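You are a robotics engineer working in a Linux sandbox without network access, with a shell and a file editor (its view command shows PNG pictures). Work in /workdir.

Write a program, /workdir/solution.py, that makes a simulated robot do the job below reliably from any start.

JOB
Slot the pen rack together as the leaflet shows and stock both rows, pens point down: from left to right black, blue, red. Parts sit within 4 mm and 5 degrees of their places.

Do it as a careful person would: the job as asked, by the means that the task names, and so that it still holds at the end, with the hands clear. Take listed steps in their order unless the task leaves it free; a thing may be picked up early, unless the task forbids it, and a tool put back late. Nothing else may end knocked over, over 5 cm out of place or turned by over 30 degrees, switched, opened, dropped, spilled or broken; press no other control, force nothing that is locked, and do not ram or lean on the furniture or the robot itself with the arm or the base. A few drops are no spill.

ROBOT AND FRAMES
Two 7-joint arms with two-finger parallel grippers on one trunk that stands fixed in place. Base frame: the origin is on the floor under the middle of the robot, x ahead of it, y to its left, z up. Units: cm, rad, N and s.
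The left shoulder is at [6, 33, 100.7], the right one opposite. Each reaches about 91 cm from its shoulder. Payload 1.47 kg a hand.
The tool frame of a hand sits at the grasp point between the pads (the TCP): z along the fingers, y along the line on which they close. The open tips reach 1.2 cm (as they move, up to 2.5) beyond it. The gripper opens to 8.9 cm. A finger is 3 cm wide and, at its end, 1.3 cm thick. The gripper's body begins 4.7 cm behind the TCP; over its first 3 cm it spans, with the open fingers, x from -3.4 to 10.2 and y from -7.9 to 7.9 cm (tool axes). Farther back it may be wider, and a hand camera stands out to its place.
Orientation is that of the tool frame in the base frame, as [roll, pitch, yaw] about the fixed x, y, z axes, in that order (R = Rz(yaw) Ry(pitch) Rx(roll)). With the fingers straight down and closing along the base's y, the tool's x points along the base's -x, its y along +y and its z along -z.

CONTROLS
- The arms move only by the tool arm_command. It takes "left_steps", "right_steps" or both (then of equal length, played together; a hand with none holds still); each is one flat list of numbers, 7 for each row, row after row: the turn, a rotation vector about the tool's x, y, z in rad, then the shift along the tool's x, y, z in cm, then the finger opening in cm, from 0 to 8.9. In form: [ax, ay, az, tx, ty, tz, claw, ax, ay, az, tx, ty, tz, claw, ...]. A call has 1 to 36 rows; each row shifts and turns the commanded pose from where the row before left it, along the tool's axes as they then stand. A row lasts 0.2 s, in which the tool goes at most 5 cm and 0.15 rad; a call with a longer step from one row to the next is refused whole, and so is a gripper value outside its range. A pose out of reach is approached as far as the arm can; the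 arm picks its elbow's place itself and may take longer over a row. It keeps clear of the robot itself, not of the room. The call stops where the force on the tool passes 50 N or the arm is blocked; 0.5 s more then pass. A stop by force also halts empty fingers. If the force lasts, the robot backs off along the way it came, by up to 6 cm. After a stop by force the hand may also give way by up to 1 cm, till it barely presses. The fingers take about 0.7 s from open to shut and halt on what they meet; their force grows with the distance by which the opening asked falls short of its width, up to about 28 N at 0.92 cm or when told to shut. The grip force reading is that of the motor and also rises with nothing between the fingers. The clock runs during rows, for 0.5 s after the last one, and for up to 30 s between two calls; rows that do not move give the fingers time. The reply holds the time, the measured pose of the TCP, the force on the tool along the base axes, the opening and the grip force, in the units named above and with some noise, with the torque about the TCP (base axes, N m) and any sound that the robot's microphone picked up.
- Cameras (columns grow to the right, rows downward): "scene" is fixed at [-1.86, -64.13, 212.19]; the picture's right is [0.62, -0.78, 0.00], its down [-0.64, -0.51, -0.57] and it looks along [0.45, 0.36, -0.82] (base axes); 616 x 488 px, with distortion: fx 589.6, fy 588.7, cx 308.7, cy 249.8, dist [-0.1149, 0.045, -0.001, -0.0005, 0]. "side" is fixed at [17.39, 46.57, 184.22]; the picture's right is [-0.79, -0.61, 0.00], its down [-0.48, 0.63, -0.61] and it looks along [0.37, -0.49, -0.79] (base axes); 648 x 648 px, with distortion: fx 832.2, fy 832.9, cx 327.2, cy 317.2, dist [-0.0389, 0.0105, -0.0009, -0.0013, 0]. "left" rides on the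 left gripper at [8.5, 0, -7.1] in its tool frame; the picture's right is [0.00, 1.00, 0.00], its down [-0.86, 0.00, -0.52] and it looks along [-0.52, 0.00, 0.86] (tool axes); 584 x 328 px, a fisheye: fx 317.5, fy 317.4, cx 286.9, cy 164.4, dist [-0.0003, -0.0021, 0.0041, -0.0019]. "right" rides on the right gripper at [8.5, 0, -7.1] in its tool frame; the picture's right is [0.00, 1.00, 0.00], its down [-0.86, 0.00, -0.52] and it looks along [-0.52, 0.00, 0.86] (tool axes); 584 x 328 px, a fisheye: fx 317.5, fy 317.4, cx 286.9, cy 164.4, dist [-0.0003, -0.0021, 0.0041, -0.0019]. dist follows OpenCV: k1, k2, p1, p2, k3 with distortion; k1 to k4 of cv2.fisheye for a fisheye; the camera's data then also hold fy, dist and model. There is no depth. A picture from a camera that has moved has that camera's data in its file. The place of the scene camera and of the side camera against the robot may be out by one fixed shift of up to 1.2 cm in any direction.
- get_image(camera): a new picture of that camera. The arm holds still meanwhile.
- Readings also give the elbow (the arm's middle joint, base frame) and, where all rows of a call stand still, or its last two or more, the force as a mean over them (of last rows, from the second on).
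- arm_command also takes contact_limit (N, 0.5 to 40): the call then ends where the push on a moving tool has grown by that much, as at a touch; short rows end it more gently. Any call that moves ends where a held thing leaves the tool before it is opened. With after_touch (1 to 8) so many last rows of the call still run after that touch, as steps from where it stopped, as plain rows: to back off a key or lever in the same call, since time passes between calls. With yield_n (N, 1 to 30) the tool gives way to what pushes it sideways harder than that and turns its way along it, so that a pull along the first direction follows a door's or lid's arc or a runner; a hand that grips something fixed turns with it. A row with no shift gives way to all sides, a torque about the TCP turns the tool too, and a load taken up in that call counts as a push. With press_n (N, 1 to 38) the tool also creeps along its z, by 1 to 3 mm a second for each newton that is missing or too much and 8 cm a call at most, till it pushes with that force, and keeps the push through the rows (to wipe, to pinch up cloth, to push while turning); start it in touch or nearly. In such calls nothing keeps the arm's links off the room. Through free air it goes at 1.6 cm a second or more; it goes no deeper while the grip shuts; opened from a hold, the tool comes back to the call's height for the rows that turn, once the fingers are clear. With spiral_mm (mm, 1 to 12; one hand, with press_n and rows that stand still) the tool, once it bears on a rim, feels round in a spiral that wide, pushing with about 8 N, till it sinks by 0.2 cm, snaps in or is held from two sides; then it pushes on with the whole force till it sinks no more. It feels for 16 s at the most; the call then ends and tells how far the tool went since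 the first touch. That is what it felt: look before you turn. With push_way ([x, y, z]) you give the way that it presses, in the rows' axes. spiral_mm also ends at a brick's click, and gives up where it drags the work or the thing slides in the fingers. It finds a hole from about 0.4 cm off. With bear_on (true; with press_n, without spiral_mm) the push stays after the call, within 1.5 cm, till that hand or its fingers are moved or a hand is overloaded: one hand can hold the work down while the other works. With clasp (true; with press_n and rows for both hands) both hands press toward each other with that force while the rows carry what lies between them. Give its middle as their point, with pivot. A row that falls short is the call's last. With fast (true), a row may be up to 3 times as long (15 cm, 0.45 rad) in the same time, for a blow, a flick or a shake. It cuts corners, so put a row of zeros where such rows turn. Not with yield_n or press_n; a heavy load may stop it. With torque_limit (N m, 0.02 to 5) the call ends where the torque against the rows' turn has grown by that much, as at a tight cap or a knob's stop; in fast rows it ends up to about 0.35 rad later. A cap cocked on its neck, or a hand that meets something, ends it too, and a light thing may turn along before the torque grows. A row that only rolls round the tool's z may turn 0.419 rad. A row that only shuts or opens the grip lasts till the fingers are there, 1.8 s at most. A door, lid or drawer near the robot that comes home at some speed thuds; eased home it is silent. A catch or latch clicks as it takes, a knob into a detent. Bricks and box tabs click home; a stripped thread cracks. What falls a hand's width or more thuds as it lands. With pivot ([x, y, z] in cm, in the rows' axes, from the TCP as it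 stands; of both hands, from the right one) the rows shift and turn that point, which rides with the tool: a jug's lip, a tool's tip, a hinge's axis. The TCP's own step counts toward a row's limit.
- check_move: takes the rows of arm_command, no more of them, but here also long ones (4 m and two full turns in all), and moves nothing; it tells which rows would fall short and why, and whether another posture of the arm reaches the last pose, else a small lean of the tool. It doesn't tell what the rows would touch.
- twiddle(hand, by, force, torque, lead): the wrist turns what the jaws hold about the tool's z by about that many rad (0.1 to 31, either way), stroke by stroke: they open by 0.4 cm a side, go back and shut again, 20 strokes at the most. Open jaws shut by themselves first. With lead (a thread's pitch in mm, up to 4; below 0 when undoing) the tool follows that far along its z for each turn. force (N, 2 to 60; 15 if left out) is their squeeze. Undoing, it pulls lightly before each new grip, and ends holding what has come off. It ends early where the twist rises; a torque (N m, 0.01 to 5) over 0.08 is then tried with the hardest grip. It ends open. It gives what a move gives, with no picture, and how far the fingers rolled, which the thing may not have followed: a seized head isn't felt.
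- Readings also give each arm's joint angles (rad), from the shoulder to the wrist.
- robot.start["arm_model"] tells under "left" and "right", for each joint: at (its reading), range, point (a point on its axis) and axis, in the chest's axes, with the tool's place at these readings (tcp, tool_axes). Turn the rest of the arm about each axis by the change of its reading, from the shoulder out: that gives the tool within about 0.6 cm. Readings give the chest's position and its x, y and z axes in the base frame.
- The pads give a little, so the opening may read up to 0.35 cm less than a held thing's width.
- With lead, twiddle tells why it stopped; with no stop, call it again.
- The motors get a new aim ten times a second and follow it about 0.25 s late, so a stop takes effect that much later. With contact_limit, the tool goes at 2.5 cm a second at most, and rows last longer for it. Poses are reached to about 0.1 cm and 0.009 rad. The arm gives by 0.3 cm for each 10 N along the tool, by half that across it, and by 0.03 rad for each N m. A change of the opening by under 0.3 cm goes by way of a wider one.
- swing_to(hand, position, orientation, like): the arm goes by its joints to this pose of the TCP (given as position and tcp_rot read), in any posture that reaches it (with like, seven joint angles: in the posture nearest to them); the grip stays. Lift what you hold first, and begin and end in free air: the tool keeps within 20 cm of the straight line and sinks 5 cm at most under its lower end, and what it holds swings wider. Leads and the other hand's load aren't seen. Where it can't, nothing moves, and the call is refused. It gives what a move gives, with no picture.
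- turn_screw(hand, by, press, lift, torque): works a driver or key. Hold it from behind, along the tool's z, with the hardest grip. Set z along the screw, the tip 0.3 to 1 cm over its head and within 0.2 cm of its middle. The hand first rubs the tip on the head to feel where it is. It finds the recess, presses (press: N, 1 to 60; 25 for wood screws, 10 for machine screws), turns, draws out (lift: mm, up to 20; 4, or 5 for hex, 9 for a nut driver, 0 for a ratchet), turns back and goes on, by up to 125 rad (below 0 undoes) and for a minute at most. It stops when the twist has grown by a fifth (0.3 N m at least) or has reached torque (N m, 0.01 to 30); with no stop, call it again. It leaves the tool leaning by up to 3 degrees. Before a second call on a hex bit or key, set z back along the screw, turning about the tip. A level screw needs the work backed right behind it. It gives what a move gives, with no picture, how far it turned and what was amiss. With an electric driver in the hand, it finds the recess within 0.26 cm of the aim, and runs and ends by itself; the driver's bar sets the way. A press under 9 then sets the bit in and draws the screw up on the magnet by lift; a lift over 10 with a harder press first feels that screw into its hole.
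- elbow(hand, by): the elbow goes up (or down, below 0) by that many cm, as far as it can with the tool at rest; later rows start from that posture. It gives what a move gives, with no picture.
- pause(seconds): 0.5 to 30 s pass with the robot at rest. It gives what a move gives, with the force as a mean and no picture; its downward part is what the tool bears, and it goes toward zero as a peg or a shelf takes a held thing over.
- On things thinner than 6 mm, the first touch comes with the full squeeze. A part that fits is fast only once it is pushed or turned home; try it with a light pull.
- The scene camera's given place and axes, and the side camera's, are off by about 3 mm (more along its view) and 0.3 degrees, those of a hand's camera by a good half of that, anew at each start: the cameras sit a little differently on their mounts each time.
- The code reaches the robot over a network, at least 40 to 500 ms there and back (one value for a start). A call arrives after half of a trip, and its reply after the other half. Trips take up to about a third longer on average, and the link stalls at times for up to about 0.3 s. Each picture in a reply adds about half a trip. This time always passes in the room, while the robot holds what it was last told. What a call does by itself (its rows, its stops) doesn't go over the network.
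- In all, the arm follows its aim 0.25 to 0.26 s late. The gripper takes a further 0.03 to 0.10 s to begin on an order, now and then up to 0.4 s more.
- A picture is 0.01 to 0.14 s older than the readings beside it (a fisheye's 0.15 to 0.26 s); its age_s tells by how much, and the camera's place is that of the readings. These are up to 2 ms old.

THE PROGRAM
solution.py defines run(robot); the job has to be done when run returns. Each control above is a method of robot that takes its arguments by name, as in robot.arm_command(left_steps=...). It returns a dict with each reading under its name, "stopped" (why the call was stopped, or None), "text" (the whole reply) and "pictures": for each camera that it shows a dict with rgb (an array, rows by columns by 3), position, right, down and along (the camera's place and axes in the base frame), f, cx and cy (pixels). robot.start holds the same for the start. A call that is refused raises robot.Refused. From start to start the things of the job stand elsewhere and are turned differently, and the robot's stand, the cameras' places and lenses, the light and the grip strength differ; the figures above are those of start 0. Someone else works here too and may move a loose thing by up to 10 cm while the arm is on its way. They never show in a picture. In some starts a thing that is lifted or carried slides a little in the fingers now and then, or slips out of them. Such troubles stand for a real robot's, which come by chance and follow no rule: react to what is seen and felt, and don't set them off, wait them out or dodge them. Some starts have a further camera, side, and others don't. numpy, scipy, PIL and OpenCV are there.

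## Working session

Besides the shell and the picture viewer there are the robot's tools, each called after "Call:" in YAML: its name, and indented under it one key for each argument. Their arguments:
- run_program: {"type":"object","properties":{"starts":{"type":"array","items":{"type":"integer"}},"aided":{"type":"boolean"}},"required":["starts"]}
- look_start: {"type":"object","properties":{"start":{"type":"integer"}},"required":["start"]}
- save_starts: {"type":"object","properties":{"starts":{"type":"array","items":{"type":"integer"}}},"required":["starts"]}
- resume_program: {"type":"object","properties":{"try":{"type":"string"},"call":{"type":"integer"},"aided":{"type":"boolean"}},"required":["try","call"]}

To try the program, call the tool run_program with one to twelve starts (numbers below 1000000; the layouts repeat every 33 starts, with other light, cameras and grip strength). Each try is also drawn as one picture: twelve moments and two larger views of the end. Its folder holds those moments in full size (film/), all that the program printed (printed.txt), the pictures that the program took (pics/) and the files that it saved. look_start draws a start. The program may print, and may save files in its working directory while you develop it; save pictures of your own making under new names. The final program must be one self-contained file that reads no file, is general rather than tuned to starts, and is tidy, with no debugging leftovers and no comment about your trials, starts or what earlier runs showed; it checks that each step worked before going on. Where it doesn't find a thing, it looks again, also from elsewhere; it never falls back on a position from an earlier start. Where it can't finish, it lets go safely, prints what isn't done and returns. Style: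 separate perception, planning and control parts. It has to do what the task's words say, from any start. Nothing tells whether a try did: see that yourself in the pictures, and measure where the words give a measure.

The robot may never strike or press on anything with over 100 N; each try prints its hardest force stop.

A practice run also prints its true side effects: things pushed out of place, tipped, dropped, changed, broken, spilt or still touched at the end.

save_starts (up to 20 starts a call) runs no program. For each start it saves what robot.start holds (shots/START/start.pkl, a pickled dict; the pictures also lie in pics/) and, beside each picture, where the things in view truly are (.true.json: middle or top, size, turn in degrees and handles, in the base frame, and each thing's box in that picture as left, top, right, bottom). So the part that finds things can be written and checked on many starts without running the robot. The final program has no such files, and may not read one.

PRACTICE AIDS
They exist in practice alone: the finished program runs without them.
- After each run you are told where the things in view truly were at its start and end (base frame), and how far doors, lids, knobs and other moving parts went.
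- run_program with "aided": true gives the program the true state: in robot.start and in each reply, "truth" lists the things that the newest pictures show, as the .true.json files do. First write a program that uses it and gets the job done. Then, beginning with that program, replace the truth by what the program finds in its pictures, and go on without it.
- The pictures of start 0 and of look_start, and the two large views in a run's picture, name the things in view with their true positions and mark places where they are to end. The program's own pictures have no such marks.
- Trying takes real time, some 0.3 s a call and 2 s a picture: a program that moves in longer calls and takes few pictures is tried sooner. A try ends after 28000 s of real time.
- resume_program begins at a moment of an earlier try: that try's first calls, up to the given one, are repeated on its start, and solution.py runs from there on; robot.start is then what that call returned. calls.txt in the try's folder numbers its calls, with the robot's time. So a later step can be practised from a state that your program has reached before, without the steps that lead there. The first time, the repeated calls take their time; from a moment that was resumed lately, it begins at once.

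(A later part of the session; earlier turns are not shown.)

```bash
cd /workdir && cat src/35_find.py src/36_strays.py
```

```text
# ======================================================================
# Perception: finding the things on the table
# ======================================================================

TABLE_Z = 74.0
WORK_AREA = ((42.0, 108.0), (-56.0, 64.0))
CELL = 0.5
SEEN = 0.45                                  # share of a thing's edges that must show for it to count as there
CLEARLY_SEEN = 0.7                           # the same for a lying plate, which half matches itself one hole further on

# How far a guess of a pose may be out: shifts in cm and turns in rad.
STANDING = np.array([1.0, 1.0, 0.03, 0.002, 0.002, 0.12])        # a thing on the table
UNMOVED = np.array([0.15, 0.15, 0.03, 0.002, 0.002, 0.015])      # the same, if nobody has touched it
IN_HAND = {SIDE: np.array([0.4, 0.04, 0.4, 0.006, 0.1, 0.006]), HEADER: np.array([0.4, 0.04, 0.4, 0.006, 0.1, 0.006]),
           PLATE: np.array([0.2, 0.04, 0.2, 0.012, 0.1, 0.012]), PEN: np.array([0.3, 0.1, 0.4, 0.01, 0.1, 0.01])}      # tool's axes
STORED = {SIDE: np.array([0.15, 0.15, 0.05, 0.05, 0.004, 0.015]), HEADER: np.array([0.15, 0.2, 0.05, 0.004, 0.05, 0.015]),
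          PEN: np.array([0.2, 0.2, 0.1, 0.04, 0.04, 1e-4])}
SEATED = {SIDE: np.array([0.06, 0.07, 0.05, 0.05, 0.004, 0.008]), HEADER: np.array([0.1, 0.35, 0.06, 0.006, 0.03, 0.01]),
          PLATE: np.array([0.12, 0.35, 0.06, 0.006, 0.015, 0.012]), PEN: np.array([0.2, 0.2, 0.1, 0.05, 0.05, 1e-4])}
LINKED = np.array([1, 1, 1, 0.2, 1, 1])                          # the share of that left to a side panel under a plate
LEANING = {SIDE: np.eye(6)[3], HEADER: np.eye(6)[4]}             # the turn by which a panel leans in its slot
UNSEATED = np.array([0, 0, 0.25, 0.01, 0.01, 0])                 # more, where a part may not have gone home


def plan_grid(height):
    xs, ys = (np.arange(low, high, CELL) for low, high in WORK_AREA)
    return np.stack(np.meshgrid(xs, ys, [height], indexing="ij"), -1)[:, :, 0]


def plan_maps(views, colour, height, others):
    """Two maps of the level plane at a height: how much it looks like the colour, and whether it does in all views."""
    grid = plan_grid(height)
    total, count, always = np.zeros(grid.shape[:2]), np.zeros(grid.shape[:2]), np.ones(grid.shape[:2])
    for view in views:
        seen = view.sees(grid.reshape(-1, 3), others).reshape(grid.shape[:2])
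        labels = label(view.colours(view.project(grid)))
        total += seen * (labels[..., LABELS[colour]] - labels[..., LABELS["table"]] * (colour != "table"))
        count += seen
        always = np.where(seen, np.minimum(always, labels[..., LABELS[colour]]), always)
    return (total / np.maximum(count, 1)).astype(np.float32), np.where(count > 0, always, 0.2).astype(np.float32)


def spot(views, others, colour, depth, width, height, count, yaws=range(-90, 90, 4), open_back=False):
    """Likely places, best first, of a level rectangle of one colour with something else around it."""
    grid, (alike, always) = plan_grid(height), plan_maps(views, colour, height, others)
    span = int((math.hypot(depth, width) / 2 + 2.5) / CELL)
    offsets = np.stack(np.meshgrid(*[np.arange(-span, span + 1) * CELL] * 2, [0], indexing="ij"), -1)[:, :, 0]
    scores = []
    for yaw in yaws:
        local = offsets @ spin(Z, yaw)[:3, :3]
        outside = np.maximum(abs(local[..., 0]) - depth / 2, abs(local[..., 1]) - width / 2)
        inside = np.clip(0.5 - outside / CELL, 0, 1).astype(np.float32)
        ring = ((outside > 0.3) & (outside < 1.8) & ~(open_back & (local[..., 0] > depth / 2))).astype(np.float32)
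        scores.append(cv2.filter2D(alike, -1, inside / inside.sum()) - 1.5 * cv2.filter2D(always, -1, ring / ring.sum()))
    best, which, places = np.max(scores, 0), np.argmax(scores, 0), []
    while len(places) < count and best.max() > 0.15:
        at = np.unravel_index(best.argmax(), best.shape)
        places.append(shift(grid[at][0], grid[at][1], TABLE_Z) @ spin(Z, yaws[which[at]]))
        best[np.linalg.norm(grid - grid[at], axis=2) < 3.0] = -np.inf
    return places


def upright(frame, height=TABLE_Z):
    return shift(frame[0, 3], frame[1, 3], height) @ spin(Z, heading(frame[:3, 0]))


def find_stand(shape, sought, unknown, views, others, last_seen):
    """The base, the panel holder or the pen block, sought alone or as a group; things not yet known may fill some room in it."""
    depth, width, height = 2 * shape.boxes.halves[0]
    guesses = spot(views, others, shape.colour, depth, width, TABLE_Z + height, 2)
    guesses = [guess @ spin(Z, yaw) for guess in guesses for yaw in range(0, 360, 90 if shape is BASE else 360)]
    return best_of(Fit(sought, guess, views, STANDING, Boxes.joined([others, unknown.placed(guess)]), reaches=(8, 4, 2.5, 2))
                   for guess in guesses + last_seen)


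def find_plates(views, others, heights=(REST_HEIGHT,)):
    """Fits of a hole plate lying level, best first, each at another place."""
    fits = [Fit(PLATE, moved(guess, (height + SHEET / 2) * Z), views, STANDING, others, reaches=(7, 4, 2.5, 2))
            for height in heights for guess in spot(views, others, "white", PLATE_WIDTH, PLATE_LENGTH, TABLE_Z + height + SHEET, 6)]
    return distinct(fits, 3.0)


def find_leaflet(views, others):
    """Rough pose of the leaflet, from the pale strip where it meets the table."""
    places = spot(views, others, "white", 4.0, 42.0, TABLE_Z, 1, range(-46, 47, 2), open_back=True)
    return places[0] @ shift(-2.0, 0, 0) if places else None


def distinct(fits, distance):
    kept = []
    for fit in sorted(fits, key=lambda fit: -fit.support):
        if all(gap_between(fit.frame, other.frame)[0] > distance for other in kept):
            kept.append(fit)
    return kept


def find_panels(holder, views, others):
    """For each slot of the holder: the shape, the place in the holder and the fit of the panel that suits it best."""
    found = [None] * len(HOLDER_SLOTS)
    for _ in range(2):
        for index, slot in enumerate(HOLDER_SLOTS):
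            hiding = Boxes.joined([others] + [entry[0].boxes.placed(entry[2].frame) for at, entry in enumerate(found)
                                              if entry and at != index and entry[2].support > SEEN])
            options = [(shape, slot @ spin(Z, yaw)) for shape, yaw in ((SIDE, 90), (SIDE, -90), (HEADER, 0))]
            found[index] = max(((shape, place, Fit(shape, holder @ place, views, STORED[shape], hiding, start=lean * LEANING[shape]))
                                for shape, place in options for lean in (-0.05, 0.0, 0.05)), key=lambda entry: entry[2].evidence)
    return found


def fit_slid(fit, shape, guess, views, spread, others, pinch):
    """A poor fit of a held thing, or a clearly better one for the thing slid down or swivelled between the pads."""
    down, wider = -unit(pinch[2, :3] * [1, 0, 1]), spread * [3, 2, 3, 2, 2, 2]
    starts = [np.concatenate([far * down, angle * Y]) for far in np.arange(0, 3.6, 0.7) for angle in (0, 0.14, -0.14, 0.3, -0.3)]
    best = best_of(Fit(shape, guess, views, wider, others, pinch, reaches=(9, 5, 3, 2), start=start) for start in starts)
    return best if best.evidence > fit.evidence + 5 + 0.08 * fit.counts.sum() else fit


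def print_faces_front(header, views, others):
    """Whether the blue band shows on the front of the header (1), on its back (-1) or is not seen (0)."""
    votes = 0.0
    for side in (-1, 1):
        band = apply(header, [(side * 0.3, y, z) for y in np.arange(-7.5, 7.6, 0.5) for z in (10.0, 10.6, 11.2)])
        for view in views:
            seen = view.sees(band, Boxes.joined([others, HEADER.boxes.placed(header)]))
            if seen.any():
                red, _, blue = view.colours(view.project(band[seen])[None])[0].T
                votes -= side * ((blue > 1.4 * red).sum() - 0.15 * seen.sum())
    return int(np.sign(votes)) if abs(votes) > 5 else 0


def pen_colour(pen, views, others):
    """Colour of the barrel of a pen at this pose, or None if no pen shows there."""
    barrel = apply(pen, np.arange(8.0, 12.1, 0.2)[:, None] * Z)
    votes = np.zeros(len(COLOURS) + 1)
    for view in views:
        broadside = np.linalg.norm(np.cross(unit(view.pose[:3, 3] - barrel[-1]), pen[:3, 2]))
        seen = view.sees(barrel, others) & (broadside > 0.2)
        if seen.any():
            counts = [tinted(view.colours(view.project(barrel[seen])[None]), colour).sum() for colour in COLOURS]
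            votes += broadside * np.array(counts + [(seen.sum() - sum(counts)) / 2])
    return (*COLOURS, None)[votes.argmax()] if votes.sum() >= 2 else None


# ======================================================================
# Perception: finding a part that has fallen, in whatever attitude
# ======================================================================

SEARCH_HEIGHT = 20.0
ASTRAY = np.array([0.3, 0.3, 0.3, 0.04, 0.04, 0.04])
SHOWS = {HEADER: ["white", "blue"], HOLDER: ["black"], PEN_BLOCK: ["black"]}      # the other things show only white


def table_map(views, others):
    """Which cells of the plan grid lie on the table top."""
    green = cv2.morphologyEx((plan_maps(views, "table", TABLE_Z, others)[1] > 0.5).astype(np.uint8), cv2.MORPH_OPEN, np.ones((5, 5)))
    return cv2.fillConvexPoly(0 * green, cv2.convexHull(cv2.findNonZero(green)), 1) > 0 if green.any() else green > 0


def cells_of(points):
    return np.rint((points - [WORK_AREA[0][0], WORK_AREA[1][0], TABLE_Z + CELL / 2]) / CELL).astype(int)


def look_up(array, points):
    """Values of a plan map or of a volume at points; outside it, those of its border."""
    return np.take(array, np.ravel_multi_index(np.moveaxis(cells_of(points), -1, 0)[:array.ndim], array.shape, mode="clip"))


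def widen(mask, pixels):
    return cv2.dilate(mask.astype(np.float32), cv2.getStructuringElement(cv2.MORPH_ELLIPSE, (2 * pixels + 1,) * 2))


def marks_of(shape, colour):
    """Points of a part by what shows there: a colour or an edge."""
    if shape is PEN:
        return {colour: np.outer(np.r_[1.9:4.9:0.4, 8.2:12.9:0.4], Z), "white": np.outer([0.9, 5.5, 6.0, 6.5, 7.0, 7.4, 13.6], Z)}
    inner = apply(shape.boxes.frames[0], RANDOM.uniform(-13, 13, (6000, 3)) * (shape.boxes.halves[0] > SHEET))
    inner = inner[shape.boxes.holds(inner) & (np.linalg.norm(inner[:, None] - shape.points, axis=2).min(1) > 0.5)]
    if shape is PLATE:
        inner = inner[(abs(inner[:, 0]) > HOLE / 2) | (abs(inner[:, 1:2] - COLUMN_Y).min(1) > HOLE / 2)]
    return {"white": inner[:50], "edge": RANDOM.permutation(shape.points)[:70]}


def news_in(view, things, table, kinds):
    """How far off the known things are in each pixel, and for each kind of mark an image that is
    1 where it shows unexplained, near 0 where it may belong to something else and -1 where it does not show."""
    eye, rays = view.pose[:3, 3], view.camera.rays() @ view.pose[:3, :3].T
    depth = (TABLE_Z - eye[2]) / np.minimum(rays[..., 2], -1e-3)
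    strange = ~look_up(table, eye + depth[..., None] * rays)
    explained = {kind: strange.copy() for kind in kinds}
    for thing in [None] + things:
        distance = (view.blocked if thing is None else thing.boxes.grown(0.1)).distances(eye, rays)
        for kind in kinds:
            own = thing is None or thing.shape is LEAFLET or kind in (thing.colour, *SHOWS.get(thing.shape, ["white"]))
            explained[kind][distance < depth] = own
        depth = np.minimum(depth, distance)
    images = {}
    for kind in kinds:
        if kind == "edge":
            edges = cv2.Canny(np.clip(view.image, 0, 255).astype(np.uint8), 25, 50) * (widen(tinted(view.image, "white"), 2) > 0.5)
            edges[widen(explained[kind], 3) > 0] = 0
            for thing in things:
                outline = Outline(view, thing.shape, thing.frame, Boxes.joined(other.boxes for other in things if other is not thing))
                for pixel, along in zip(outline.pixels, 4 * outline.tangent):
                    cv2.line(edges, np.rint(pixel - along).astype(int), np.rint(pixel + along).astype(int), 0, 4)
            images[kind] = np.exp(-0.5 * (cv2.distanceTransform((edges == 0).astype(np.uint8), cv2.DIST_L2, 3) / 3.0) ** 2)
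        else:
            images[kind] = widen(tinted(view.image, kind), 1) * (2 - 0.85 * widen(explained[kind], 2)) - 1
    return depth, images


def clue_volumes(views, things, table, kinds):
    """For each kind of mark and each cell over the table, how much the views speak for such a mark there."""
    grid = np.stack([plan_grid(TABLE_Z + height) for height in np.arange(CELL / 2, SEARCH_HEIGHT, CELL)], 2).astype(np.float32)
    totals, count = {kind: np.zeros(grid.shape[:3], np.float32) for kind in kinds}, 1.0
    for view in views:
        depth, images = news_in(view, things, table, kinds)
        pixels = np.rint(view.project(grid)).astype(int)
        index = np.ravel_multi_index((pixels[..., 1], pixels[..., 0]), depth.shape, mode="clip")
        seen = ((pixels >= 0) & (pixels < view.camera.size)).all(-1)
        seen &= np.linalg.norm(grid - view.pose[:3, 3], axis=-1) < np.take(depth, index) + 0.2
        count = count + seen
        for kind in kinds:
            totals[kind] += seen * np.take(images[kind], index)
    return grid, {kind: np.pad((total / count)[1:-1, 1:-1, :-1], ((1, 1), (1, 1), (0, 1)), constant_values=-1)
                  for kind, total in totals.items()}


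def likely_poses(marks, grid, volumes, count):
    """Poses at which a part's marks meet the clues: many random ones are shaken and thinned out in turn."""
    middle, weights = np.vstack(list(marks.values())).mean(0), sum(np.maximum(volume - 0.25, 0) ** 3 for volume in volumes.values())
    if not weights.any():
        return []
    soft = {kind: gaussian_filter(maximum_filter(volume, 2), 1.0) for kind, volume in volumes.items()}

    def scores(rotations, places, clues):
        points = {kind: (own - middle) @ rotations.as_matrix().transpose(0, 2, 1) + places[:, None] for kind, own in marks.items()}
        return sum(np.where(at[..., 2] > TABLE_Z - 0.3, look_up(clues[kind], at), -1).mean(1) for kind, at in points.items())

    size, anchors = 30000, np.vstack(list(marks.values()))
    rotations = Rotation.from_quat(RANDOM.normal(size=(size, 4)))
    places = (grid.reshape(-1, 3)[RANDOM.choice(weights.size, size, p=weights.ravel() / weights.sum(dtype=float))]
              - rotations.apply(RANDOM.choice(anchors, size) - middle))
    for keep, stride, clues in ((4000, 1.5, soft), (1500, 1.0, soft), (600, 0.6, soft), (250, 0.4, volumes), (100, 0.2, volumes)):
        merit = scores(rotations, places, clues)
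        best = np.argsort(-merit)[:keep]
        rotations, places, merit = rotations[best], places[best], merit[best]
        for _ in range(12 + 6000 // keep):
            steps = stride * RANDOM.normal(size=(keep, 6)) * (RANDOM.random((keep, 6)) < 0.5)
            turned, shifted = rotations * Rotation.from_rotvec(steps[:, 3:] / 6), places + rotations.apply(steps[:, :3])
            trial = scores(turned, shifted, clues)
            better = trial > merit
            rotations = Rotation.from_quat(np.where(better[:, None], turned.as_quat(), rotations.as_quat()))
            places[better], merit[better] = shifted[better], trial[better]
    poses = []
    for index in np.argsort(-merit):
        frame = pose(rotations[index].as_matrix(), places[index]) @ shift(*-middle)
        if all(np.linalg.norm(apply(frame, anchors) - apply(other, anchors), axis=1).max() > 1.2 for other in poses):
            poses.append(frame)
            note('   likely', rpy(frame), round(merit[index], 2)) if len(poses) <= 3 else None
    return poses[:count]


def find_stray(shape, colour, views, things, table):
    """The best fit of a part anywhere over the table, among the things that are known."""
    marks, others = marks_of(shape, colour), Boxes.joined(thing.boxes for thing in things)
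    guesses = likely_poses(marks, *clue_volumes(views, things, table, list(marks)), 8)
    if shape is PEN:                         # it looks much the same when turned about its white band
        guesses = guesses[:4] + [guess @ shift(0, 0, 12.87) @ spin(X, 180) for guess in guesses[:4]]
    middle = shift(*np.vstack(list(marks.values())).mean(0))
    return best_of(Fit(shape, guess, views, 2 * ASTRAY, others, guess @ middle, reaches=(8, 4, 2.5, 2)) for guess in guesses)
```

```bash
cd /workdir && cat src/38_scene.py src/40_body.py
```

```text
# ======================================================================
# Perception: what stands where
# ======================================================================

NAMES = {BASE: "base", HOLDER: "panel holder", PEN_BLOCK: "pen block", LEAFLET: "leaflet",
         SIDE: "side panel", PLATE: "hole plate", HEADER: "header", PEN: "pen"}


def furniture(x=64.0, y=-6.0):
    """The table under a work place, and the room to either side in front of it, where shop furniture may stand."""
    return Boxes.spanning((x - 20, x + 70, y - 90, y + 110, TABLE_Z - 10, TABLE_Z - 0.5),
                          (-10, x - 13, y + 52, y + 120, 0, 101), (-10, x - 20, y - 120, y - 75, 0, 101))


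class Thing:
    """A part or a stand: its pose, the stand that carries it and its place there, its seat, and the grasp that holds it."""

    def __init__(self, shape, frame, carrier=None, place=None):
        self.shape, self.frame, self.carrier, self.place, self.name = shape, frame, carrier, place, NAMES[shape]
        self.seat = self.grasp = self.colour = None

    @property
    def boxes(self):
        return self.shape.boxes.placed(self.frame)

    @property
    def expected(self):
        """The pose that the thing should have by what holds it."""
        if self.carrier is not None:
            return self.carrier.frame @ self.place
        if self.grasp is not None:
            return self.frame
        return upright(self.frame, self.frame[2, 3] if self.shape is PLATE else TABLE_Z)

    @property
    def doubt(self):
        """How far the thing may be from where it is expected, and in which axes."""
        if self.grasp is not None:
            return IN_HAND[self.shape], self.frame @ self.grasp.tool @ self.grasp.pinch
        return UNMOVED if self.carrier is None else (STORED if self.seat is None else SEATED)[self.shape], self.expected


class Scene:
    """Everything on the table, as last seen."""

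    def __init__(self):
        self.things, self.stands, self.views, self.furniture = [], {}, [], furniture()

    @property
    def base(self):
        return self.stands[BASE]

    def add(self, shape, frame, carrier=None, place=None):
        self.things.append(Thing(shape, frame, carrier, place))
        return self.things[-1]

    def boxes(self, *without):
        return Boxes.joined(thing.boxes for thing in self.things if thing not in without)

    def obstacles(self, *without):
        """What an arm must keep clear of. A pen that leans in the rack gives way as far as upright."""
        return Boxes.joined([self.furniture] + [thing.shape.boxes.placed(thing.expected if thing.seat and thing.shape is PEN else thing.frame)
                                                for thing in self.things if thing not in without])

    def loose(self, shape, colour=None):
        return [thing for thing in self.things if thing.shape is shape and thing.seat is None and thing.colour == colour]

    def missing(self, shape, colour=None):
        """How many parts of a kind are not accounted for."""
        return (sum(seat.shape is shape and seat.colour == colour for seat in SEATS)
                - sum(thing.shape is shape and thing.colour == colour for thing in self.things))

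    def carried_by(self, stand):
        return [thing for thing in self.things if thing.carrier is stand]

    def group(self, stand):
        return Group([(thing.shape, inverse(stand.frame) @ thing.frame) for thing in [stand] + self.carried_by(stand)])

    def part_in(self, seat):
        return next((thing for thing in self.things if thing.seat is seat), None)

    def open_seats(self):
        """The empty seats of the first step that is not done."""
        empty = ([seat for seat in step if self.part_in(seat) is None] for step in STEPS)
        return next((seats for seats in empty if seats), [])

    def relocate(self, thing, frame):
        """Give a thing a new pose; what it carries goes along."""
        change = frame @ inverse(thing.frame)
        for other in [thing] + self.carried_by(thing):
            other.frame = squared(change @ other.frame)

    def survey(self, views):
        """Find the stands, the leaflet and the plates that lie about anew, in pictures from above."""
        self.views = views
        found = [thing for thing in self.things if thing.grasp is not None]
        for shape, room in ((BASE, Boxes()), (HOLDER, HOLDER_ROOM), (PEN_BLOCK, BLOCK_ROOM)):
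            stand = self.find_stand(shape, room, views, Boxes.joined(thing.boxes for thing in found))
            found += [stand] + self.carried_by(stand)
        leaflet = find_leaflet(views, Boxes.joined(thing.boxes for thing in found))
        if leaflet is None:
            raise Trouble("the leaflet is not to be seen")
        self.things = found + [Thing(LEAFLET, leaflet)]
        for fit in find_plates(views, self.boxes(), (REST_HEIGHT, 0.0)) if self.missing(PLATE) else ():
            note('plate', rpy(fit.frame), fit.hits, fit.counts, round(fit.support, 2))
            if fit.support > CLEARLY_SEEN and self.missing(PLATE):
                self.add(PLATE, fit.frame)

    def find_stand(self, shape, room, views, others):
        stand = self.stands.get(shape)
        if stand is None:
            fit = find_stand(shape, shape, room, views, others, [])
        else:
            fit = find_stand(shape, self.group(stand), Boxes(), views, others, [stand.expected])
        if fit is not None and not self.stands:           # the first find also shows how the cameras sit
            fit = Fit(shape, fit.frame, views, STANDING, reaches=(4, 2.5, 2), free=list({view.camera: 0 for view in views}))
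        note('stand', NAMES[shape], fit and (rpy(fit.frame), fit.hits, fit.counts, round(fit.support, 2)))
        if fit is None or fit.support < SEEN:
            raise Trouble(f"the {NAMES[shape]} is not to be seen")
        if not self.stands:
            self.furniture = furniture(*fit.frame[:2, 3])
        if stand is None:
            stand = self.stands[shape] = self.add(shape, fit.frame)
        self.relocate(stand, fit.frame)
        return stand

    def take_stock(self, stand, views):
        """Find anew what stands in the panel holder or in the pen block."""
        self.things = [thing for thing in self.things if thing.carrier is not stand]
        (self.find_panels if stand.shape is HOLDER else self.find_pens)(stand, views)

    def find_panels(self, holder, views):
        for shape, place, fit in sorted(find_panels(holder.frame, views, self.boxes()), key=lambda entry: -entry[2].evidence):
            note('slot', NAMES[shape], rpy(fit.frame), fit.hits, fit.counts, round(fit.support, 2))
            if fit.support > SEEN and self.missing(shape):
                facing = spin(Z, 180 * (shape is HEADER and print_faces_front(fit.frame, views, self.boxes()) < 0))
                self.add(shape, fit.frame @ facing, holder, place @ facing)

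    def find_pens(self, block, views):
        pens = [self.add(PEN, block.frame @ hole, block, hole) for hole in BLOCK_HOLES]
        for pen in pens:
            fit = search_fit(PEN, pen.frame, views, STORED[PEN], self.boxes(pen), enough=0.5)
            pen.frame, pen.colour = fit.frame, pen_colour(fit.frame, views, self.boxes(pen))
            note('pen', pen.colour, rpy(fit.frame), fit.hits, fit.counts, round(fit.support, 2))
            if pen.colour is None and fit.support < SEEN:
                self.things.remove(pen)

    def measure(self, thing, views, slack=0.0):
        """Bring the pose of a thing up to date; returns whether it shows there, or None if the views cannot tell."""
        fit = self.fit_part(thing, views, slack) if thing.carrier or thing.grasp else self.fit_standing(thing, views)
        note('measure', thing.name, rpy(fit.frame), 'd', tw(inverse(thing.frame) @ fit.frame), fit.hits.sum(), fit.counts.sum(), round(fit.support, 2))
        if fit.support >= (CLEARLY_SEEN if thing in self.loose(PLATE) and not thing.grasp else SEEN):
            self.relocate(thing, fit.frame)
            return True
        return False if fit.counts.sum() > (20 if thing.shape is PEN else 50) else None

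    def confirm(self, thing, views, needed=True):
        """Measure a thing; if it is not there, that is trouble."""
        if self.measure(thing, views) not in (True, needed or None):
            raise Trouble(f"the {thing.name} is not where it was")

    def measure_rack(self, views):
        """The base, and then the parts in it whose lean may have changed."""
        self.confirm(self.base, views, needed=False)
        for part in filter(None, map(self.part_in, STEPS[1] + STEPS[0])):
            self.measure(part, views)

    def fit_standing(self, thing, views):
        """A thing on the table is first sought together with what it carries."""
        group, others = self.group(thing), self.boxes(thing, *self.carried_by(thing))
        whole = Fit(group, thing.expected, views, UNMOVED, others)
        if whole.support < (0.8 if thing.shape is PLATE else 0.6):
            wider = search_fit(group, thing.expected, views, STANDING, others)
            whole = wider if wider.evidence > whole.evidence + 12 + 0.04 * whole.counts.sum() else whole
        if len(group.members) > 1:
            carried = Group(group.members[1:]).boxes.placed(whole.frame)
            alone = Fit(thing.shape, upright(whole.frame), views, UNMOVED / 2, Boxes.joined([others, carried]), reaches=(3, 2))
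            whole.frame = alone.frame if alone.support > 0.6 and alone.counts.sum() > 60 else whole.frame
        return whole

    def fit_part(self, part, views, slack):
        """A part in a hand or in a stand; side panels under a plate lean as far as the plate is off to one side."""
        guess, (spread, axes), plates = part.expected, part.doubt, [self.part_in(seat) for seat in STEPS[1] if self.part_in(seat)]
        if part.shape is SIDE and part.seat and plates:
            _, aside, height = (inverse(self.base.frame) @ plates[-1].frame)[:3, 3]
            guess, spread = guess @ spin(X, math.degrees(-aside / (height - GROOVE_FLOOR))), spread * LINKED
        first = np.clip(as_twist(inverse(axes) @ part.frame @ inverse(guess) @ axes), -2 * spread, 2 * spread)
        others, enough = self.boxes(part), 0.55 if part.shape is PEN else 0.75
        fit = search_fit(part.shape, guess, views, spread + slack, others, axes, enough, first)
        return fit if part.grasp is None or fit.support > enough else fit_slid(fit, part.shape, guess, views, spread, others, axes)

    def mouths(self, seat):
        """Where the openings for a part's ends now are."""
        points = apply(moved(seat.frame, seat.entry * Z), seat.ends)
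        return np.array([apply(self.part_in(guide).frame @ inverse(guide.frame) if guide else self.base.frame, point)
                         for guide, point in zip(seat.guides, points)])

    def misfit(self, part, seat):
        """The part's pose in the axes of the seat, as a shift in cm and a turn in degrees."""
        errors = [as_twist(inverse(self.base.frame @ seat.frame) @ part.frame @ spin(Z, angle)) for angle in SPINS[part.shape]]
        error = min(errors, key=lambda error: abs(error[5]))
        return error[:3], np.degrees(error[3:]) * [1, 1, part.shape is not PEN]

    def bare_places(self):
        """Poses at which a plate could lie on the bare table."""
        bare, grid = plan_maps(self.views, "table", TABLE_Z, self.boxes())[1] > 0.3, plan_grid(TABLE_Z + SHEET / 2)
        points = np.array(list(itertools.product(np.arange(-4, 4.1, 1.0), np.arange(-11, 11.1, 1.0), [0])))
        places = np.array([shift(*at) @ spin(Z, yaw) for at in grid[::5, ::5].reshape(-1, 3) for yaw in range(-80, 81, 20)])
        cells = np.round((points @ places[:, :3, :3].transpose(0, 2, 1) + places[:, None, :3, 3] - grid[0, 0])[..., :2] / CELL).astype(int)
        inside = ((cells >= 0) & (cells < bare.shape)).all((1, 2))
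        places = places[inside][bare[cells[inside, :, 0], cells[inside, :, 1]].all(1)]
        return places[self.boxes().gaps(places, PLATE.boxes.halves[0]) > 2.0]


# ======================================================================
# Planning: the robot's own body
# ======================================================================

UPPER_ARM, FOREARM, FOREARM_KINK = 29.77, 35.12, math.radians(12.75)
WRIST_BACK, WRIST_ASIDE = 24.7, 7.6          # from the TCP back along the tool, then aside to the wrist
CAMERA = pose(Rotation.from_matrix([[0, -0.8563, -0.5165], [1, 0, 0], [0, -0.5165, 0.8563]]).as_matrix(), (8.5, 0, -7.1))
WIDE_OPEN, FINGER = 8.9, 1.21                # widest opening, thickness of a fingertip


def fingertip(gap):
    """How far the tips reach beyond the TCP at an opening."""
    return float(np.interp(gap, [0, 2, 4.5, 6.5, WIDE_OPEN], [2.44, 2.5, 2.34, 1.98, 1.24]))


def finger_boxes(gap):
    """Both fingers: tip, shank and knuckle."""
    tip, face = fingertip(gap), gap / 2
    knuckle = np.interp(gap, [0.5, 2.4, 6.0, WIDE_OPEN], [-1.1, -1.4, -2.2, -3.4])
    steps = ((FINGER, tip - 1.0, tip), (1.6, knuckle, tip - 1.0), (min(4.1, 8.0 - face), -11.0, knuckle))
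    return Boxes.spanning(*[(-1.5, 1.5, side * face, side * (face + thickness), back, front)
                            for thickness, back, front in steps for side in (1, -1)])


PALM = Boxes.spanning((-3.7, 3.7, -5.2, 5.2, -15, -4.7),         # housing
                      (3.7, 11.1, -1.4, 1.4, -16, -6.3),         # camera on its stalk
                      (-6.6, -3.7, -2.0, 2.0, -14.5, -7.7),      # motor
                      (-4.4, 4.4, -4.4, 4.4, -30, -15))          # last link


class Posture:
    """How an arm stands for each of a stack of tool poses, with its elbow turned toward a direction."""

    def __init__(self, shoulder, poses, toward=Z):
        axis = poses[:, :3, 2]
        corner = poses[:, :3, 3] - WRIST_BACK * axis
        forearm = unit(corner - shoulder)
        for _ in range(7):
            aside = unit(forearm - dot(forearm, axis) * axis)
            wrist = corner - WRIST_ASIDE * aside
            span = np.linalg.norm(wrist - shoulder, axis=1, keepdims=True)
            out = (wrist - shoulder) / span
            up = unit(toward - dot(out, toward) * out)
            drop = np.arccos(np.clip((FOREARM ** 2 + span ** 2 - UPPER_ARM ** 2) / (2 * FOREARM * span), -1, 1))
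            cosine, sine = np.cos(drop + FOREARM_KINK), np.sin(drop + FOREARM_KINK)
            forearm, above = cosine * out - sine * up, sine * out + cosine * up
        bend = unit(axis - dot(axis, forearm) * forearm)
        elbow = wrist - FOREARM * (np.cos(drop) * out - np.sin(drop) * up)
        self.spare = UPPER_ARM + FOREARM - span[:, 0]
        self.twist = np.arctan2(dot(np.cross(-above, bend), forearm), dot(-above, bend))[:, 0]
        self.flex = np.arccos(np.clip(dot(forearm, axis), -1, 1))[:, 0]
        self.roll = np.arctan2(dot(aside, poses[:, :3, 1]), dot(aside, poses[:, :3, 0]))[:, 0]
        self.frames = np.stack([frames_from(aside, axis, (corner + wrist) / 2), frames_from(above, forearm, wrist - 16 * forearm),
                                frames_from(np.cross(out, up), unit(elbow - shoulder), (shoulder + 2 * elbow) / 3)], 1)
        self.halves = np.array([(8.0, 6.0, 4.8), (5.5, 6.0, 20.0), (6.5, 6.5, 15.0)])
        radius = dot(elbow - shoulder, up)       # the arm may swing its elbow outward of where it is expected
        self.swung = frames_from(up, out, elbow - 0.3 * radius * up + (0.7 * radius + 6) * np.sign(shoulder[1]) * np.cross(up, out))

    def feasible(self, spare=0.6):
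        """Within reach, and with the wrist's joints well inside their ranges."""
        return ((self.spare > spare) & (self.spare < 40) & (self.flex > 0.3) & (self.flex < 2.6)
                & (abs(self.twist) < 2.0) & (abs(self.roll) < 2.75))


class Body:
    """One arm with its hand and whatever the hand carries, as boxes."""

    def __init__(self, shoulder, gap, load=None, margin=0.0):
        self.shoulder = shoulder
        self.hand = Boxes.joined([finger_boxes(gap).grown(margin), PALM.grown(0.3)] + ([] if load is None else [load]))

    def boxes(self, tool, elbow):
        posture = Posture(self.shoulder, tool[None], elbow - self.shoulder)
        return Boxes.joined([self.hand.placed(tool), Boxes(posture.frames[0], posture.halves)])

    def assess(self, poses, obstacles, spare=0.6):
        """The room around the body at each pose, -inf where the arm cannot go, and the postures."""
        poses = np.reshape(poses, (-1, 4, 4))
        posture = Posture(self.shoulder, poses)
        fine = posture.feasible(spare)
        room = np.full(len(poses), -np.inf)
        frames = np.concatenate([poses[:, None] @ self.hand.frames, posture.frames, posture.swung[:, None]], 1)
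        room[fine] = obstacles.gaps(frames[fine], np.vstack([self.hand.halves, posture.halves + 0.7, (10, 7, 8)])).min(1)
        return room, posture
```

```bash
cd /workdir && cat src/45_plan.py src/50_control.py
```

```text
# ======================================================================
# Planning: routes, viewpoints and grasps
# ======================================================================

SLIDE = 2.2                                  # how far a carried thing may slide down in the fingers unnoticed


def landmarks(body, start, goal):
    """The ends of a way, and tool poses through which it might lead."""
    nodes = [start, goal]
    for end in (start, goal):
        inward = unit((body.shoulder - end[:3, 3]) * [1, 1, 0])
        for up, back in itertools.product((3, 7, 12, 18), (0, 4, 10)):
            nodes.append(moved(end, up * Z + back * inward))
        for way, far in itertools.product((-end[:3, 2], inward, np.sign(body.shoulder[1]) * Y), (5, 12)):
            nodes.append(moved(end, far * way))
        for height, back, swivel in itertools.product((97, 106), (0, 8), (-110, -55, 0, 55, 110)):
            place = end[:3, 3] + back * inward
            lean = spin(np.cross(Z, inward), 15)
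            nodes.append(shift(place[0], place[1], height) @ lean @ hand_pose((0, 0, 0), heading(-inward) + swivel))
    for share, height in itertools.product((0.3, 0.5, 0.7), (95, 100, 106)):
        for end in (start, goal, line(start, goal, 1e3, 90)[1]):
            nodes.append(moved(end, np.append((start * (1 - share) + goal * share)[:2, 3], height) - end[:3, 3]))
    return np.array(nodes)


def plan_route(body, start, goal, obstacles, margins=(3.0, 1.8, 0.8, 0.3), area=None):
    """Corner poses of a way from start to goal with as much room as can be had; the area is a set of points to stay among."""
    nodes = landmarks(body, start, goal)
    if area is not None:
        spots = np.vstack([area, nodes[:2, :3, 3]])[:, :2]
        nodes = nodes[((nodes[:, :2, 3] > spots.min(0) - 4.1) & (nodes[:, :2, 3] < spots.max(0) + 4.1)).all(1)]
    rooms, posture = body.assess(nodes, obstacles, 0.1)
    distances = np.linalg.norm(nodes[:, None, :3, 3] - nodes[None, :, :3, 3], axis=2)
    angles = np.degrees(np.arccos(np.clip((np.einsum("aij,bij->ab", nodes[:, :3, :3], nodes[:, :3, :3]) - 1) / 2, -1, 1)))
    direct = (angles < 150) & (abs(posture.roll - posture.roll[:, None]) < 2.6)      # not round the wrist's end stop
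    checked = {}

    def leg_is_free(a, b, margin):
        if (a, b) not in checked:
            poses = line(nodes[a], nodes[b], 1.0, 4.0)
            allowed = np.full(len(poses), np.inf)      # near its ends the way may be as tight as they are
            for end in (0, 1):
                away = np.linalg.norm(poses[:, :3, 3] - nodes[end, :3, 3], axis=1)
                allowed = np.minimum(allowed, max(rooms[end], -0.5) - 0.1 + 0.2 * np.maximum(away - 3, 0))
            checked[a, b] = body.assess(poses, obstacles, 0.1)[0], allowed
        room, allowed = checked[a, b]
        return (room >= np.minimum(margin, allowed)).all()

    for margin in margins if rooms[:2].min() > -0.6 else ():
        usable = (rooms >= min(margin, max(0.0, rooms[:2].min()))) | (np.arange(len(nodes)) < 2)
        costs = np.where(usable & usable[:, None] & direct, np.hypot(distances, 0.3 * angles) + 6, 0)
        for _ in range(1200):
            before, path = dijkstra(costs, indices=0, return_predecessors=True)[1], [1]
            while before[path[0]] >= 0:
                path.insert(0, before[path[0]])
            if path[0] != 0:
                break
            legs = sorted(map(sorted, zip(path, path[1:])))
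            blocked = next((tuple(leg) for leg in legs if not leg_is_free(*leg, margin)), None)
            if blocked is None:
                return list(nodes[path[1:]])
            costs[blocked], costs[blocked[::-1]] = 0, 0
    raise Blocked("there is no free way for the arm")


def view_information(view, thing, others, with_mount):
    """What a picture from a view tells about the thing's pose, and about the camera's mount."""
    outline = Outline(view, thing.shape, thing.frame, others, stride=3)
    world, _, slopes = outline.linearise(thing.frame)
    rows = np.hstack([twist_slopes(world, slopes, thing.doubt[1])] + [-twist_slopes(world, slopes, view.pose)] * with_mount)
    return 3 * rows.T @ (rows * outline.weight[:, None])


def plan_viewpoints(body, camera, tool, targets, views, obstacles, with_mount, lowest):
    """Tool poses, best first, from which a hand's camera adds most to what the views tell about the targets.

    The targets map each thing to the boxes that may hide it.
    """
    centre, size = np.mean([thing.boxes.frames[:, :3, 3].mean(0) for thing in targets], 0), 6000
    outward = unit(RANDOM.normal(size=(size, 3)))
    outward[:, 2] = 0.25 + abs(outward[:, 2])
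    eyes = centre + unit(outward) * RANDOM.uniform(15, 32, (size, 1))
    along = unit(unit(centre - eyes) + 0.13 * RANDOM.normal(size=(size, 3)))
    tools = frames_from(unit(np.cross(along, RANDOM.normal(size=(size, 3)))), along, eyes) @ inverse(CAMERA)
    posture = Posture(body.shoulder, tools)
    easy = posture.feasible(2.0) & (abs(posture.roll) < 2.3) & (abs(posture.twist) < 1.5)
    tools = tools[easy & (tools[:, 2, 2] < -0.3) & (tools[:, 2, 3] > lowest)][:1200]
    tools = tools[body.assess(tools, obstacles)[0] > 2.0][:130]
    doubts = np.array([gap_between(tool, option) @ np.array([0.01, 0.004]) for option in tools])
    for thing, others in targets.items():
        known = np.diag(np.concatenate([thing.doubt[0]] + [MOUNT_SPREAD] * with_mount) ** -2.0)
        known = known + sum(view_information(view, thing, others, with_mount) for view in views)
        floor = np.diag(np.tile(np.repeat([0.012, 0.0008], 3), 1 + with_mount) ** 2)      # no picture does better
        for index, option in enumerate(tools):
            gain = view_information(View(camera, option @ CAMERA, body.hand.placed(option)), thing, others, with_mount)
            doubts[index] += np.linalg.slogdet(np.linalg.inv(known + gain) + floor)[1] * (1 + (thing.grasp is not None))
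    return tools[np.argsort(doubts)]


def line_up(home, ends, targets, lead):
    """The pose nearest to home that points a part's ends at the targets, with the leading end right on its own."""
    swing = np.cross(unit(home[:3, :3] @ (ends[0] - ends[-1])), unit(targets[0] - targets[-1]))
    frame = pose(turn(swing)) @ home
    return moved(frame, targets[lead] - apply(frame, ends[lead]))


class Grasp:
    """A tool pose in a thing's axes, the opening on the way in, the width held, and how awkward it is.

    The pinch is the point, in the tool's axes, about which the thing could swivel between the pads.
    """

    def __init__(self, tool, opening, width, cost, pinch=(0, 0, 1.2)):
        self.tool, self.opening, self.width, self.cost, self.pinch = tool, opening, width, cost, shift(*pinch)


def sheet_grasps(shape, middle, spots, azimuths, tilts, opening):
    """Pinches of an upright panel from above with the palm clear of it; broad, deep ones over its middle are best."""
    pad = np.array(list(itertools.product(np.arange(-1.4, 1.5, 0.2), [0], np.arange(-0.6, 2.3, 0.2))))
    grasps = []
    for spot, azimuth, tilt in itertools.product(spots, azimuths, tilts):
        tool = hand_pose(spot, azimuth, tilt)
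        touching = pad[shape.boxes.holds(apply(tool, pad))]
        if len(touching) > 40 and shape.boxes.gaps(tool @ PALM.frames, PALM.halves).min() > 0.45:
            pinch = touching.mean(0)
            breadth, lever = np.linalg.norm(touching - pinch, axis=1).mean(), np.linalg.norm(apply(tool, pinch)[:2] - middle)
            higher = shape.boxes.holds(apply(tool, pad) + SLIDE * Z)
            grasps.append(Grasp(tool, opening, SHEET, abs(tilt) / 80 + lever / 7 + 0.5 * (1 - len(touching) / len(pad))
                                + max(0, 1.1 - breadth) + 0.6 * max(0, 0.6 - higher.mean()), pinch))
    return grasps


def plate_grasps():
    """Pinches of a level plate with the lower corners of the fingertips, from hole to hole or from a hole to an end."""
    near, far, end = COLUMN_Y[0] - HOLE / 2, COLUMN_Y[0] + HOLE / 2, PLATE_LENGTH / 2
    spans = [(-near, near, 0.0), (HOLE / 2, near, 0.3), (far, end, 0.6), (HOLE / 2, end, 0.5)]
    grasps = []
    for (low, high, cost), side, azimuth, tilt in itertools.product(spans, (1, -1), (0, 180), np.arange(17.5, 58, 2.5)):
        width, sine, cosine = high - low, math.sin(math.radians(tilt)), math.cos(math.radians(tilt))
        chord = min(HOLE - 0.16, 0.45 / (sine * cosine))             # of the corner, where it enters the hole
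        corner = (shift(0, side * (low + high) / 2, SHEET / 2 - chord * sine * cosine) @ spin(Z, azimuth)
                  @ shift(chord * (sine * sine - 0.5), 0, 0) @ hand_pose((0, 0, 0), 0, tilt))
        tip = fingertip(width)
        grasps.append(Grasp(corner @ shift(1.5, 0, -tip), width + HOLE - FINGER, width, cost + abs(tilt - 32) / 50, (-1.3, 0, tip - 0.2)))
    return grasps


GRASPS = {
    SIDE: sheet_grasps(SIDE, (0.8, 0), [(x, 0, z) for x in (0.4, 1.2, 2.2, 3.2, 4.2) for z in (8.3, 8.8, 9.3, 10.3, 11.0, 11.6, 12.4)],
                       (0, 180), range(-35, 36, 5), 2.4),
    HEADER: sheet_grasps(HEADER, (0, 0), [(0, y, z) for y in np.arange(-4.5, 4.6, 1.5) for z in (9.4, 10.3, 11.3, 12.4)],
                         (90, -90), range(-45, 46, 5), 6.0),
    PLATE: plate_grasps(),
    PEN: [Grasp(hand_pose((0, 0, z), 0, tilt) @ shift(0, 0, -1.3), 2.1, 1.1, abs(tilt - 10) / 100 + (z - 9.4) / 4)
          for z in (9.4, 10.3, 11.2, 12.2) for tilt in range(-40, 51, 5)],
}
RISE = {SIDE: 3.5, HEADER: 3.0, PLATE: 2.5, PEN: 6.0}        # the upright stroke that frees a part from its stand


def rate_strokes(shoulder, grasps, frames, rise, obstacles, least=0.05):
    """How well each grasp suits each of the frames, all along an upright stroke: grasps by frames."""
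    ratings = np.zeros((len(grasps), len(frames)))
    strokes = np.array([[moved(frame, up * Z) for up in np.linspace(0, rise, 2 + int(rise / 2.5))] for frame in frames])
    for opening in {grasp.opening for grasp in grasps}:
        chosen = [index for index, grasp in enumerate(grasps) if grasp.opening == opening]
        tools = np.array([strokes @ grasps[index].tool for index in chosen])
        room, posture = Body(shoulder, opening).assess(tools, obstacles)
        ease = np.minimum(room, 1.2) + 0.2 * np.minimum(posture.spare, 3) - 0.1 * abs(posture.roll) - np.maximum(0.7 - posture.flex, 0)
        ratings[chosen] = np.where(room > least, ease, -np.inf).reshape(tools.shape[:3]).min(2)
    return ratings


def ways_to_take(part):
    """Turns of a part as it is gripped, each with its cost: a pen looks the same all round, and the
    closing fingers stand the header up in its slot or lean it over."""
    if part.shape is HEADER:
        straight = pose(part.frame[:3, :3].T @ upright(part.frame)[:3, :3])
        return [(straight @ spin(Y, lean), abs(lean) / 8) for lean in (0, -2, -4, 2, 4)]
    return [(spin(Z, angle), 0.0) for angle in (SPINS[PEN] if part.shape is PEN else [0])]


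def with_spins(shape, frames):
    return np.array([frame @ spin(Z, angle) for frame in frames for angle in SPINS[shape]])


class Transfer:
    """How one hand best takes a part from where it is to one of some goals, which lie at the foot of upright strokes."""

    def __init__(self, hand, part, goals, drop, obstacles):
        grasps, (turns, costs), goals = GRASPS[part.shape], zip(*ways_to_take(part)), with_spins(part.shape, goals)
        taking = rate_strokes(hand.shoulder, grasps, part.frame @ turns, RISE[part.shape], obstacles) - costs
        ratings = taking.max(1) / 2 - [grasp.cost for grasp in grasps]
        chosen = np.argsort(-ratings)[:max(1, min(np.isfinite(ratings).sum(), 5000 // len(goals)))]
        placing = rate_strokes(hand.shoulder, [grasps[index] for index in chosen], goals, drop, obstacles)
        ratings = ratings[chosen] + placing.max(1) / 2
        best = chosen[ratings.argmax()]
        self.hand, self.part, self.grasp, self.rating, self.way = hand, part, grasps[best], ratings.max(), int(taking[best].argmax())

    @property
    def tool(self):
        """The tool pose for the grasp, by where the part is now known to be."""
        return self.part.frame @ ways_to_take(self.part)[self.way][0] @ self.grasp.tool


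def best_goal(hand, goals, costs, drop, obstacles):
    """Of some poses for the part that a hand holds, the one that it reaches best."""
    part, goals = hand.load, with_spins(hand.load.shape, goals)
    held = Grasp(inverse(hand.load_in_tool), part.grasp.opening, part.grasp.width, 0.0)
    ratings = rate_strokes(hand.shoulder, [held], goals, drop, obstacles, least=-0.3)[0] - np.repeat(costs, len(SPINS[part.shape]))
    if ratings.max() == -np.inf:
        raise Blocked(f"the {hand.name} hand cannot take the {part.name} to its place")
    return goals[ratings.argmax()]


# ======================================================================
# Control: the hands
# ======================================================================

SHOULDERS = {"left": (6.0, 33.0, 0.0), "right": (6.0, -33.0, 0.0)}      # from the chest


class Hand:
    """One arm: its latest readings, the pose last commanded, its camera, and the thing it holds and the seat that is for."""

    def __init__(self, robot, name):
        self.robot, self.name, self.other = robot, name, None
        self.side = 1 if name == "left" else -1
        self.shoulder = np.add(robot.start["chest position"], SHOULDERS[name])
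        self.load = self.load_in_tool = self.errand = None
        self.reserved = Boxes()              # room that the arm is about to need
        self.read(robot.start)
        self.aim, self.opening = self.tool, min(self.gap, WIDE_OPEN)
        picture = robot.start["pictures"][name]
        self.camera = Camera(picture)
        self.camera_offset = (self.tool @ CAMERA)[:3, 3] - picture["position"]      # pictures against readings

    def read(self, reply):
        self.tool = pose(Rotation.from_euler("xyz", reply[self.name + "_tcp_rot"]).as_matrix(), reply[self.name + "_position"])
        self.gap, self.force = reply[self.name + "_finger_gap"], np.array(reply[self.name + "_contact_force"])
        self.joints, self.elbow = np.array(reply[self.name + "_joint angles"]), np.array(reply[self.name + "_elbow"])
        if self.load is not None:
            self.load.frame = self.tool @ self.load_in_tool

    def call(self, control, **arguments):
        try:
            reply = getattr(self.robot, control)(**arguments)
        except self.robot.Refused as refusal:
            raise Trouble(f"the {self.name} arm refused a move: {refusal}") from None
        self.read(reply)
        self.other.read(reply)
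        return reply

    def body(self, sag=0.0):
        """The arm with its load, which may hang lower by the sag."""
        load = self.load and self.load.shape.boxes.placed(self.load_in_tool).swept(-sag * self.tool[2, :3])
        return Body(self.shoulder, self.gap, load)

    def boxes(self, margin=0.0):
        """The arm and the hand as they stand, without what the hand holds."""
        return Body(self.shoulder, self.gap, margin=margin).boxes(self.tool, self.elbow)

    def hold(self, thing):
        """Note where the held thing now is in the fingers."""
        self.load, self.load_in_tool = thing, inverse(self.tool) @ thing.frame

    def let_go(self):
        """Note that the held thing is no longer in the fingers."""
        thing, self.load = self.load, None
        thing.grasp = None
        return thing

    def tool_for(self, frame):
        """The tool pose that puts the held thing at a pose."""
        return frame @ inverse(self.load_in_tool)

    def rows(self, poses):
        """The argument that takes the hand from the first pose through the others."""
        twists = [as_twist(inverse(a) @ b) for a, b in zip(poses, poses[1:])]
        return {self.name + "_steps": [float(value) for twist in twists for value in (*twist[3:], *twist[:3], self.opening)]}

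    def can_pass(self, corners):
        return "would fall short" not in self.robot.check_move(**self.rows([self.aim] + corners))["text"]

    def send(self, poses, **options):
        """Play one row to each pose; returns why the arm stopped early, or None."""
        for first in range(0, len(poses), 36):
            path = [self.aim] + poses[first:first + 36]
            stopped, self.aim = self.call("arm_command", **self.rows(path), **options)["stopped"], path[-1]
            if stopped:                      # the commanded pose stays on its line, as far along as the tool got
                along = np.concatenate([line(a, b, 0.02, 0.2) for a, b in zip(path, path[1:])])
                self.aim = min(along, key=lambda frame: gap_between(frame, self.tool) @ np.array([1, 0.02]))
            if self.load is not None and (self.gap < self.load.grasp.width - 0.35 or "left the tool" in (stopped or "")):
                lost = self.let_go()
                raise Trouble(f"the {lost.name} has left the {self.name} hand")
            if stopped:
                return stopped
        return None

    def through(self, corners, step, degrees=7.5, rests=1):
        """Row poses along straight legs through the corners, resting at each."""
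        poses = [self.aim]
        for corner in corners:
            poses += list(line(poses[-1], corner, step, degrees)[1:]) + [corner] * rests
        return poses[1:]

    def go(self, *corners, step=3.0):
        """Move through free air and come to rest."""
        stopped = self.send(self.through(corners, step) + [corners[-1]])
        if stopped:
            raise Trouble(f"the {self.name} arm {stopped}")
        if gap_between(self.tool, self.aim)[0] > 2.0:
            self.aim = self.tool
            raise Trouble(f"the {self.name} arm fell short of its goal")

    def feel(self, *corners, limit=3.0, step=0.15):
        """Move slowly and stop at a touch; returns whether there was one."""
        return bool(self.send(self.through(corners, step, 1.5, rests=0), contact_limit=limit))

    def trim(self, share):
        """Take it that a share of the gap between the commanded and the measured pose will last."""
        miss = as_twist(inverse(self.aim) @ self.tool)
        note('trim', self.tool[:3, 3] - self.aim[:3, 3], np.degrees(self.aim[:3, :3] @ miss[3:]))
        self.aim = self.aim @ as_frame(share * miss)

    def settle(self, *corners, rounds=1):
        """Creep to a nearby pose; each round averages more of the arm's error away."""
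        for done in range(rounds):
            self.go(*corners[-1 if done else 0:], step=0.6)
            self.trim(0.35 if rounds == 1 else 0.8 / (done + 1))

    def grip(self, opening):
        self.opening = opening
        self.send([self.aim])

    def swing(self, target):
        """Go to a pose by the joints, into the elbow-up posture."""
        posture, way = Posture(self.shoulder, target[None]), target[:3, 3] - self.shoulder
        like = [-self.side * math.atan2(way[1], way[0]), 0.3, 0.0, 1.6, -self.side * posture.twist[0], posture.flex[0],
                self.side * posture.roll[0]]
        reply = self.call("swing_to", hand=self.name, position=target[:3, 3].tolist(), like=[float(angle) for angle in like],
                          orientation=Rotation.from_matrix(target[:3, :3]).as_euler("xyz").tolist())
        self.aim = self.tool if reply["stopped"] else target
        if reply["stopped"]:
            raise Trouble(f"the {self.name} arm {reply['stopped']}")

    def look(self):
        picture = self.robot.get_image(camera=self.name)["pictures"][self.name]
        blocked = [hand.boxes(0.1) for hand in (self, self.other)]
        if self.load is not None and self.load.shape is PEN:             # seen end on, it tells nothing sure
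            blocked.append(self.load.boxes.grown(0.2))
        return View(self.camera, moved(camera_pose(picture), self.camera_offset), Boxes.joined(blocked), picture["rgb"])
```

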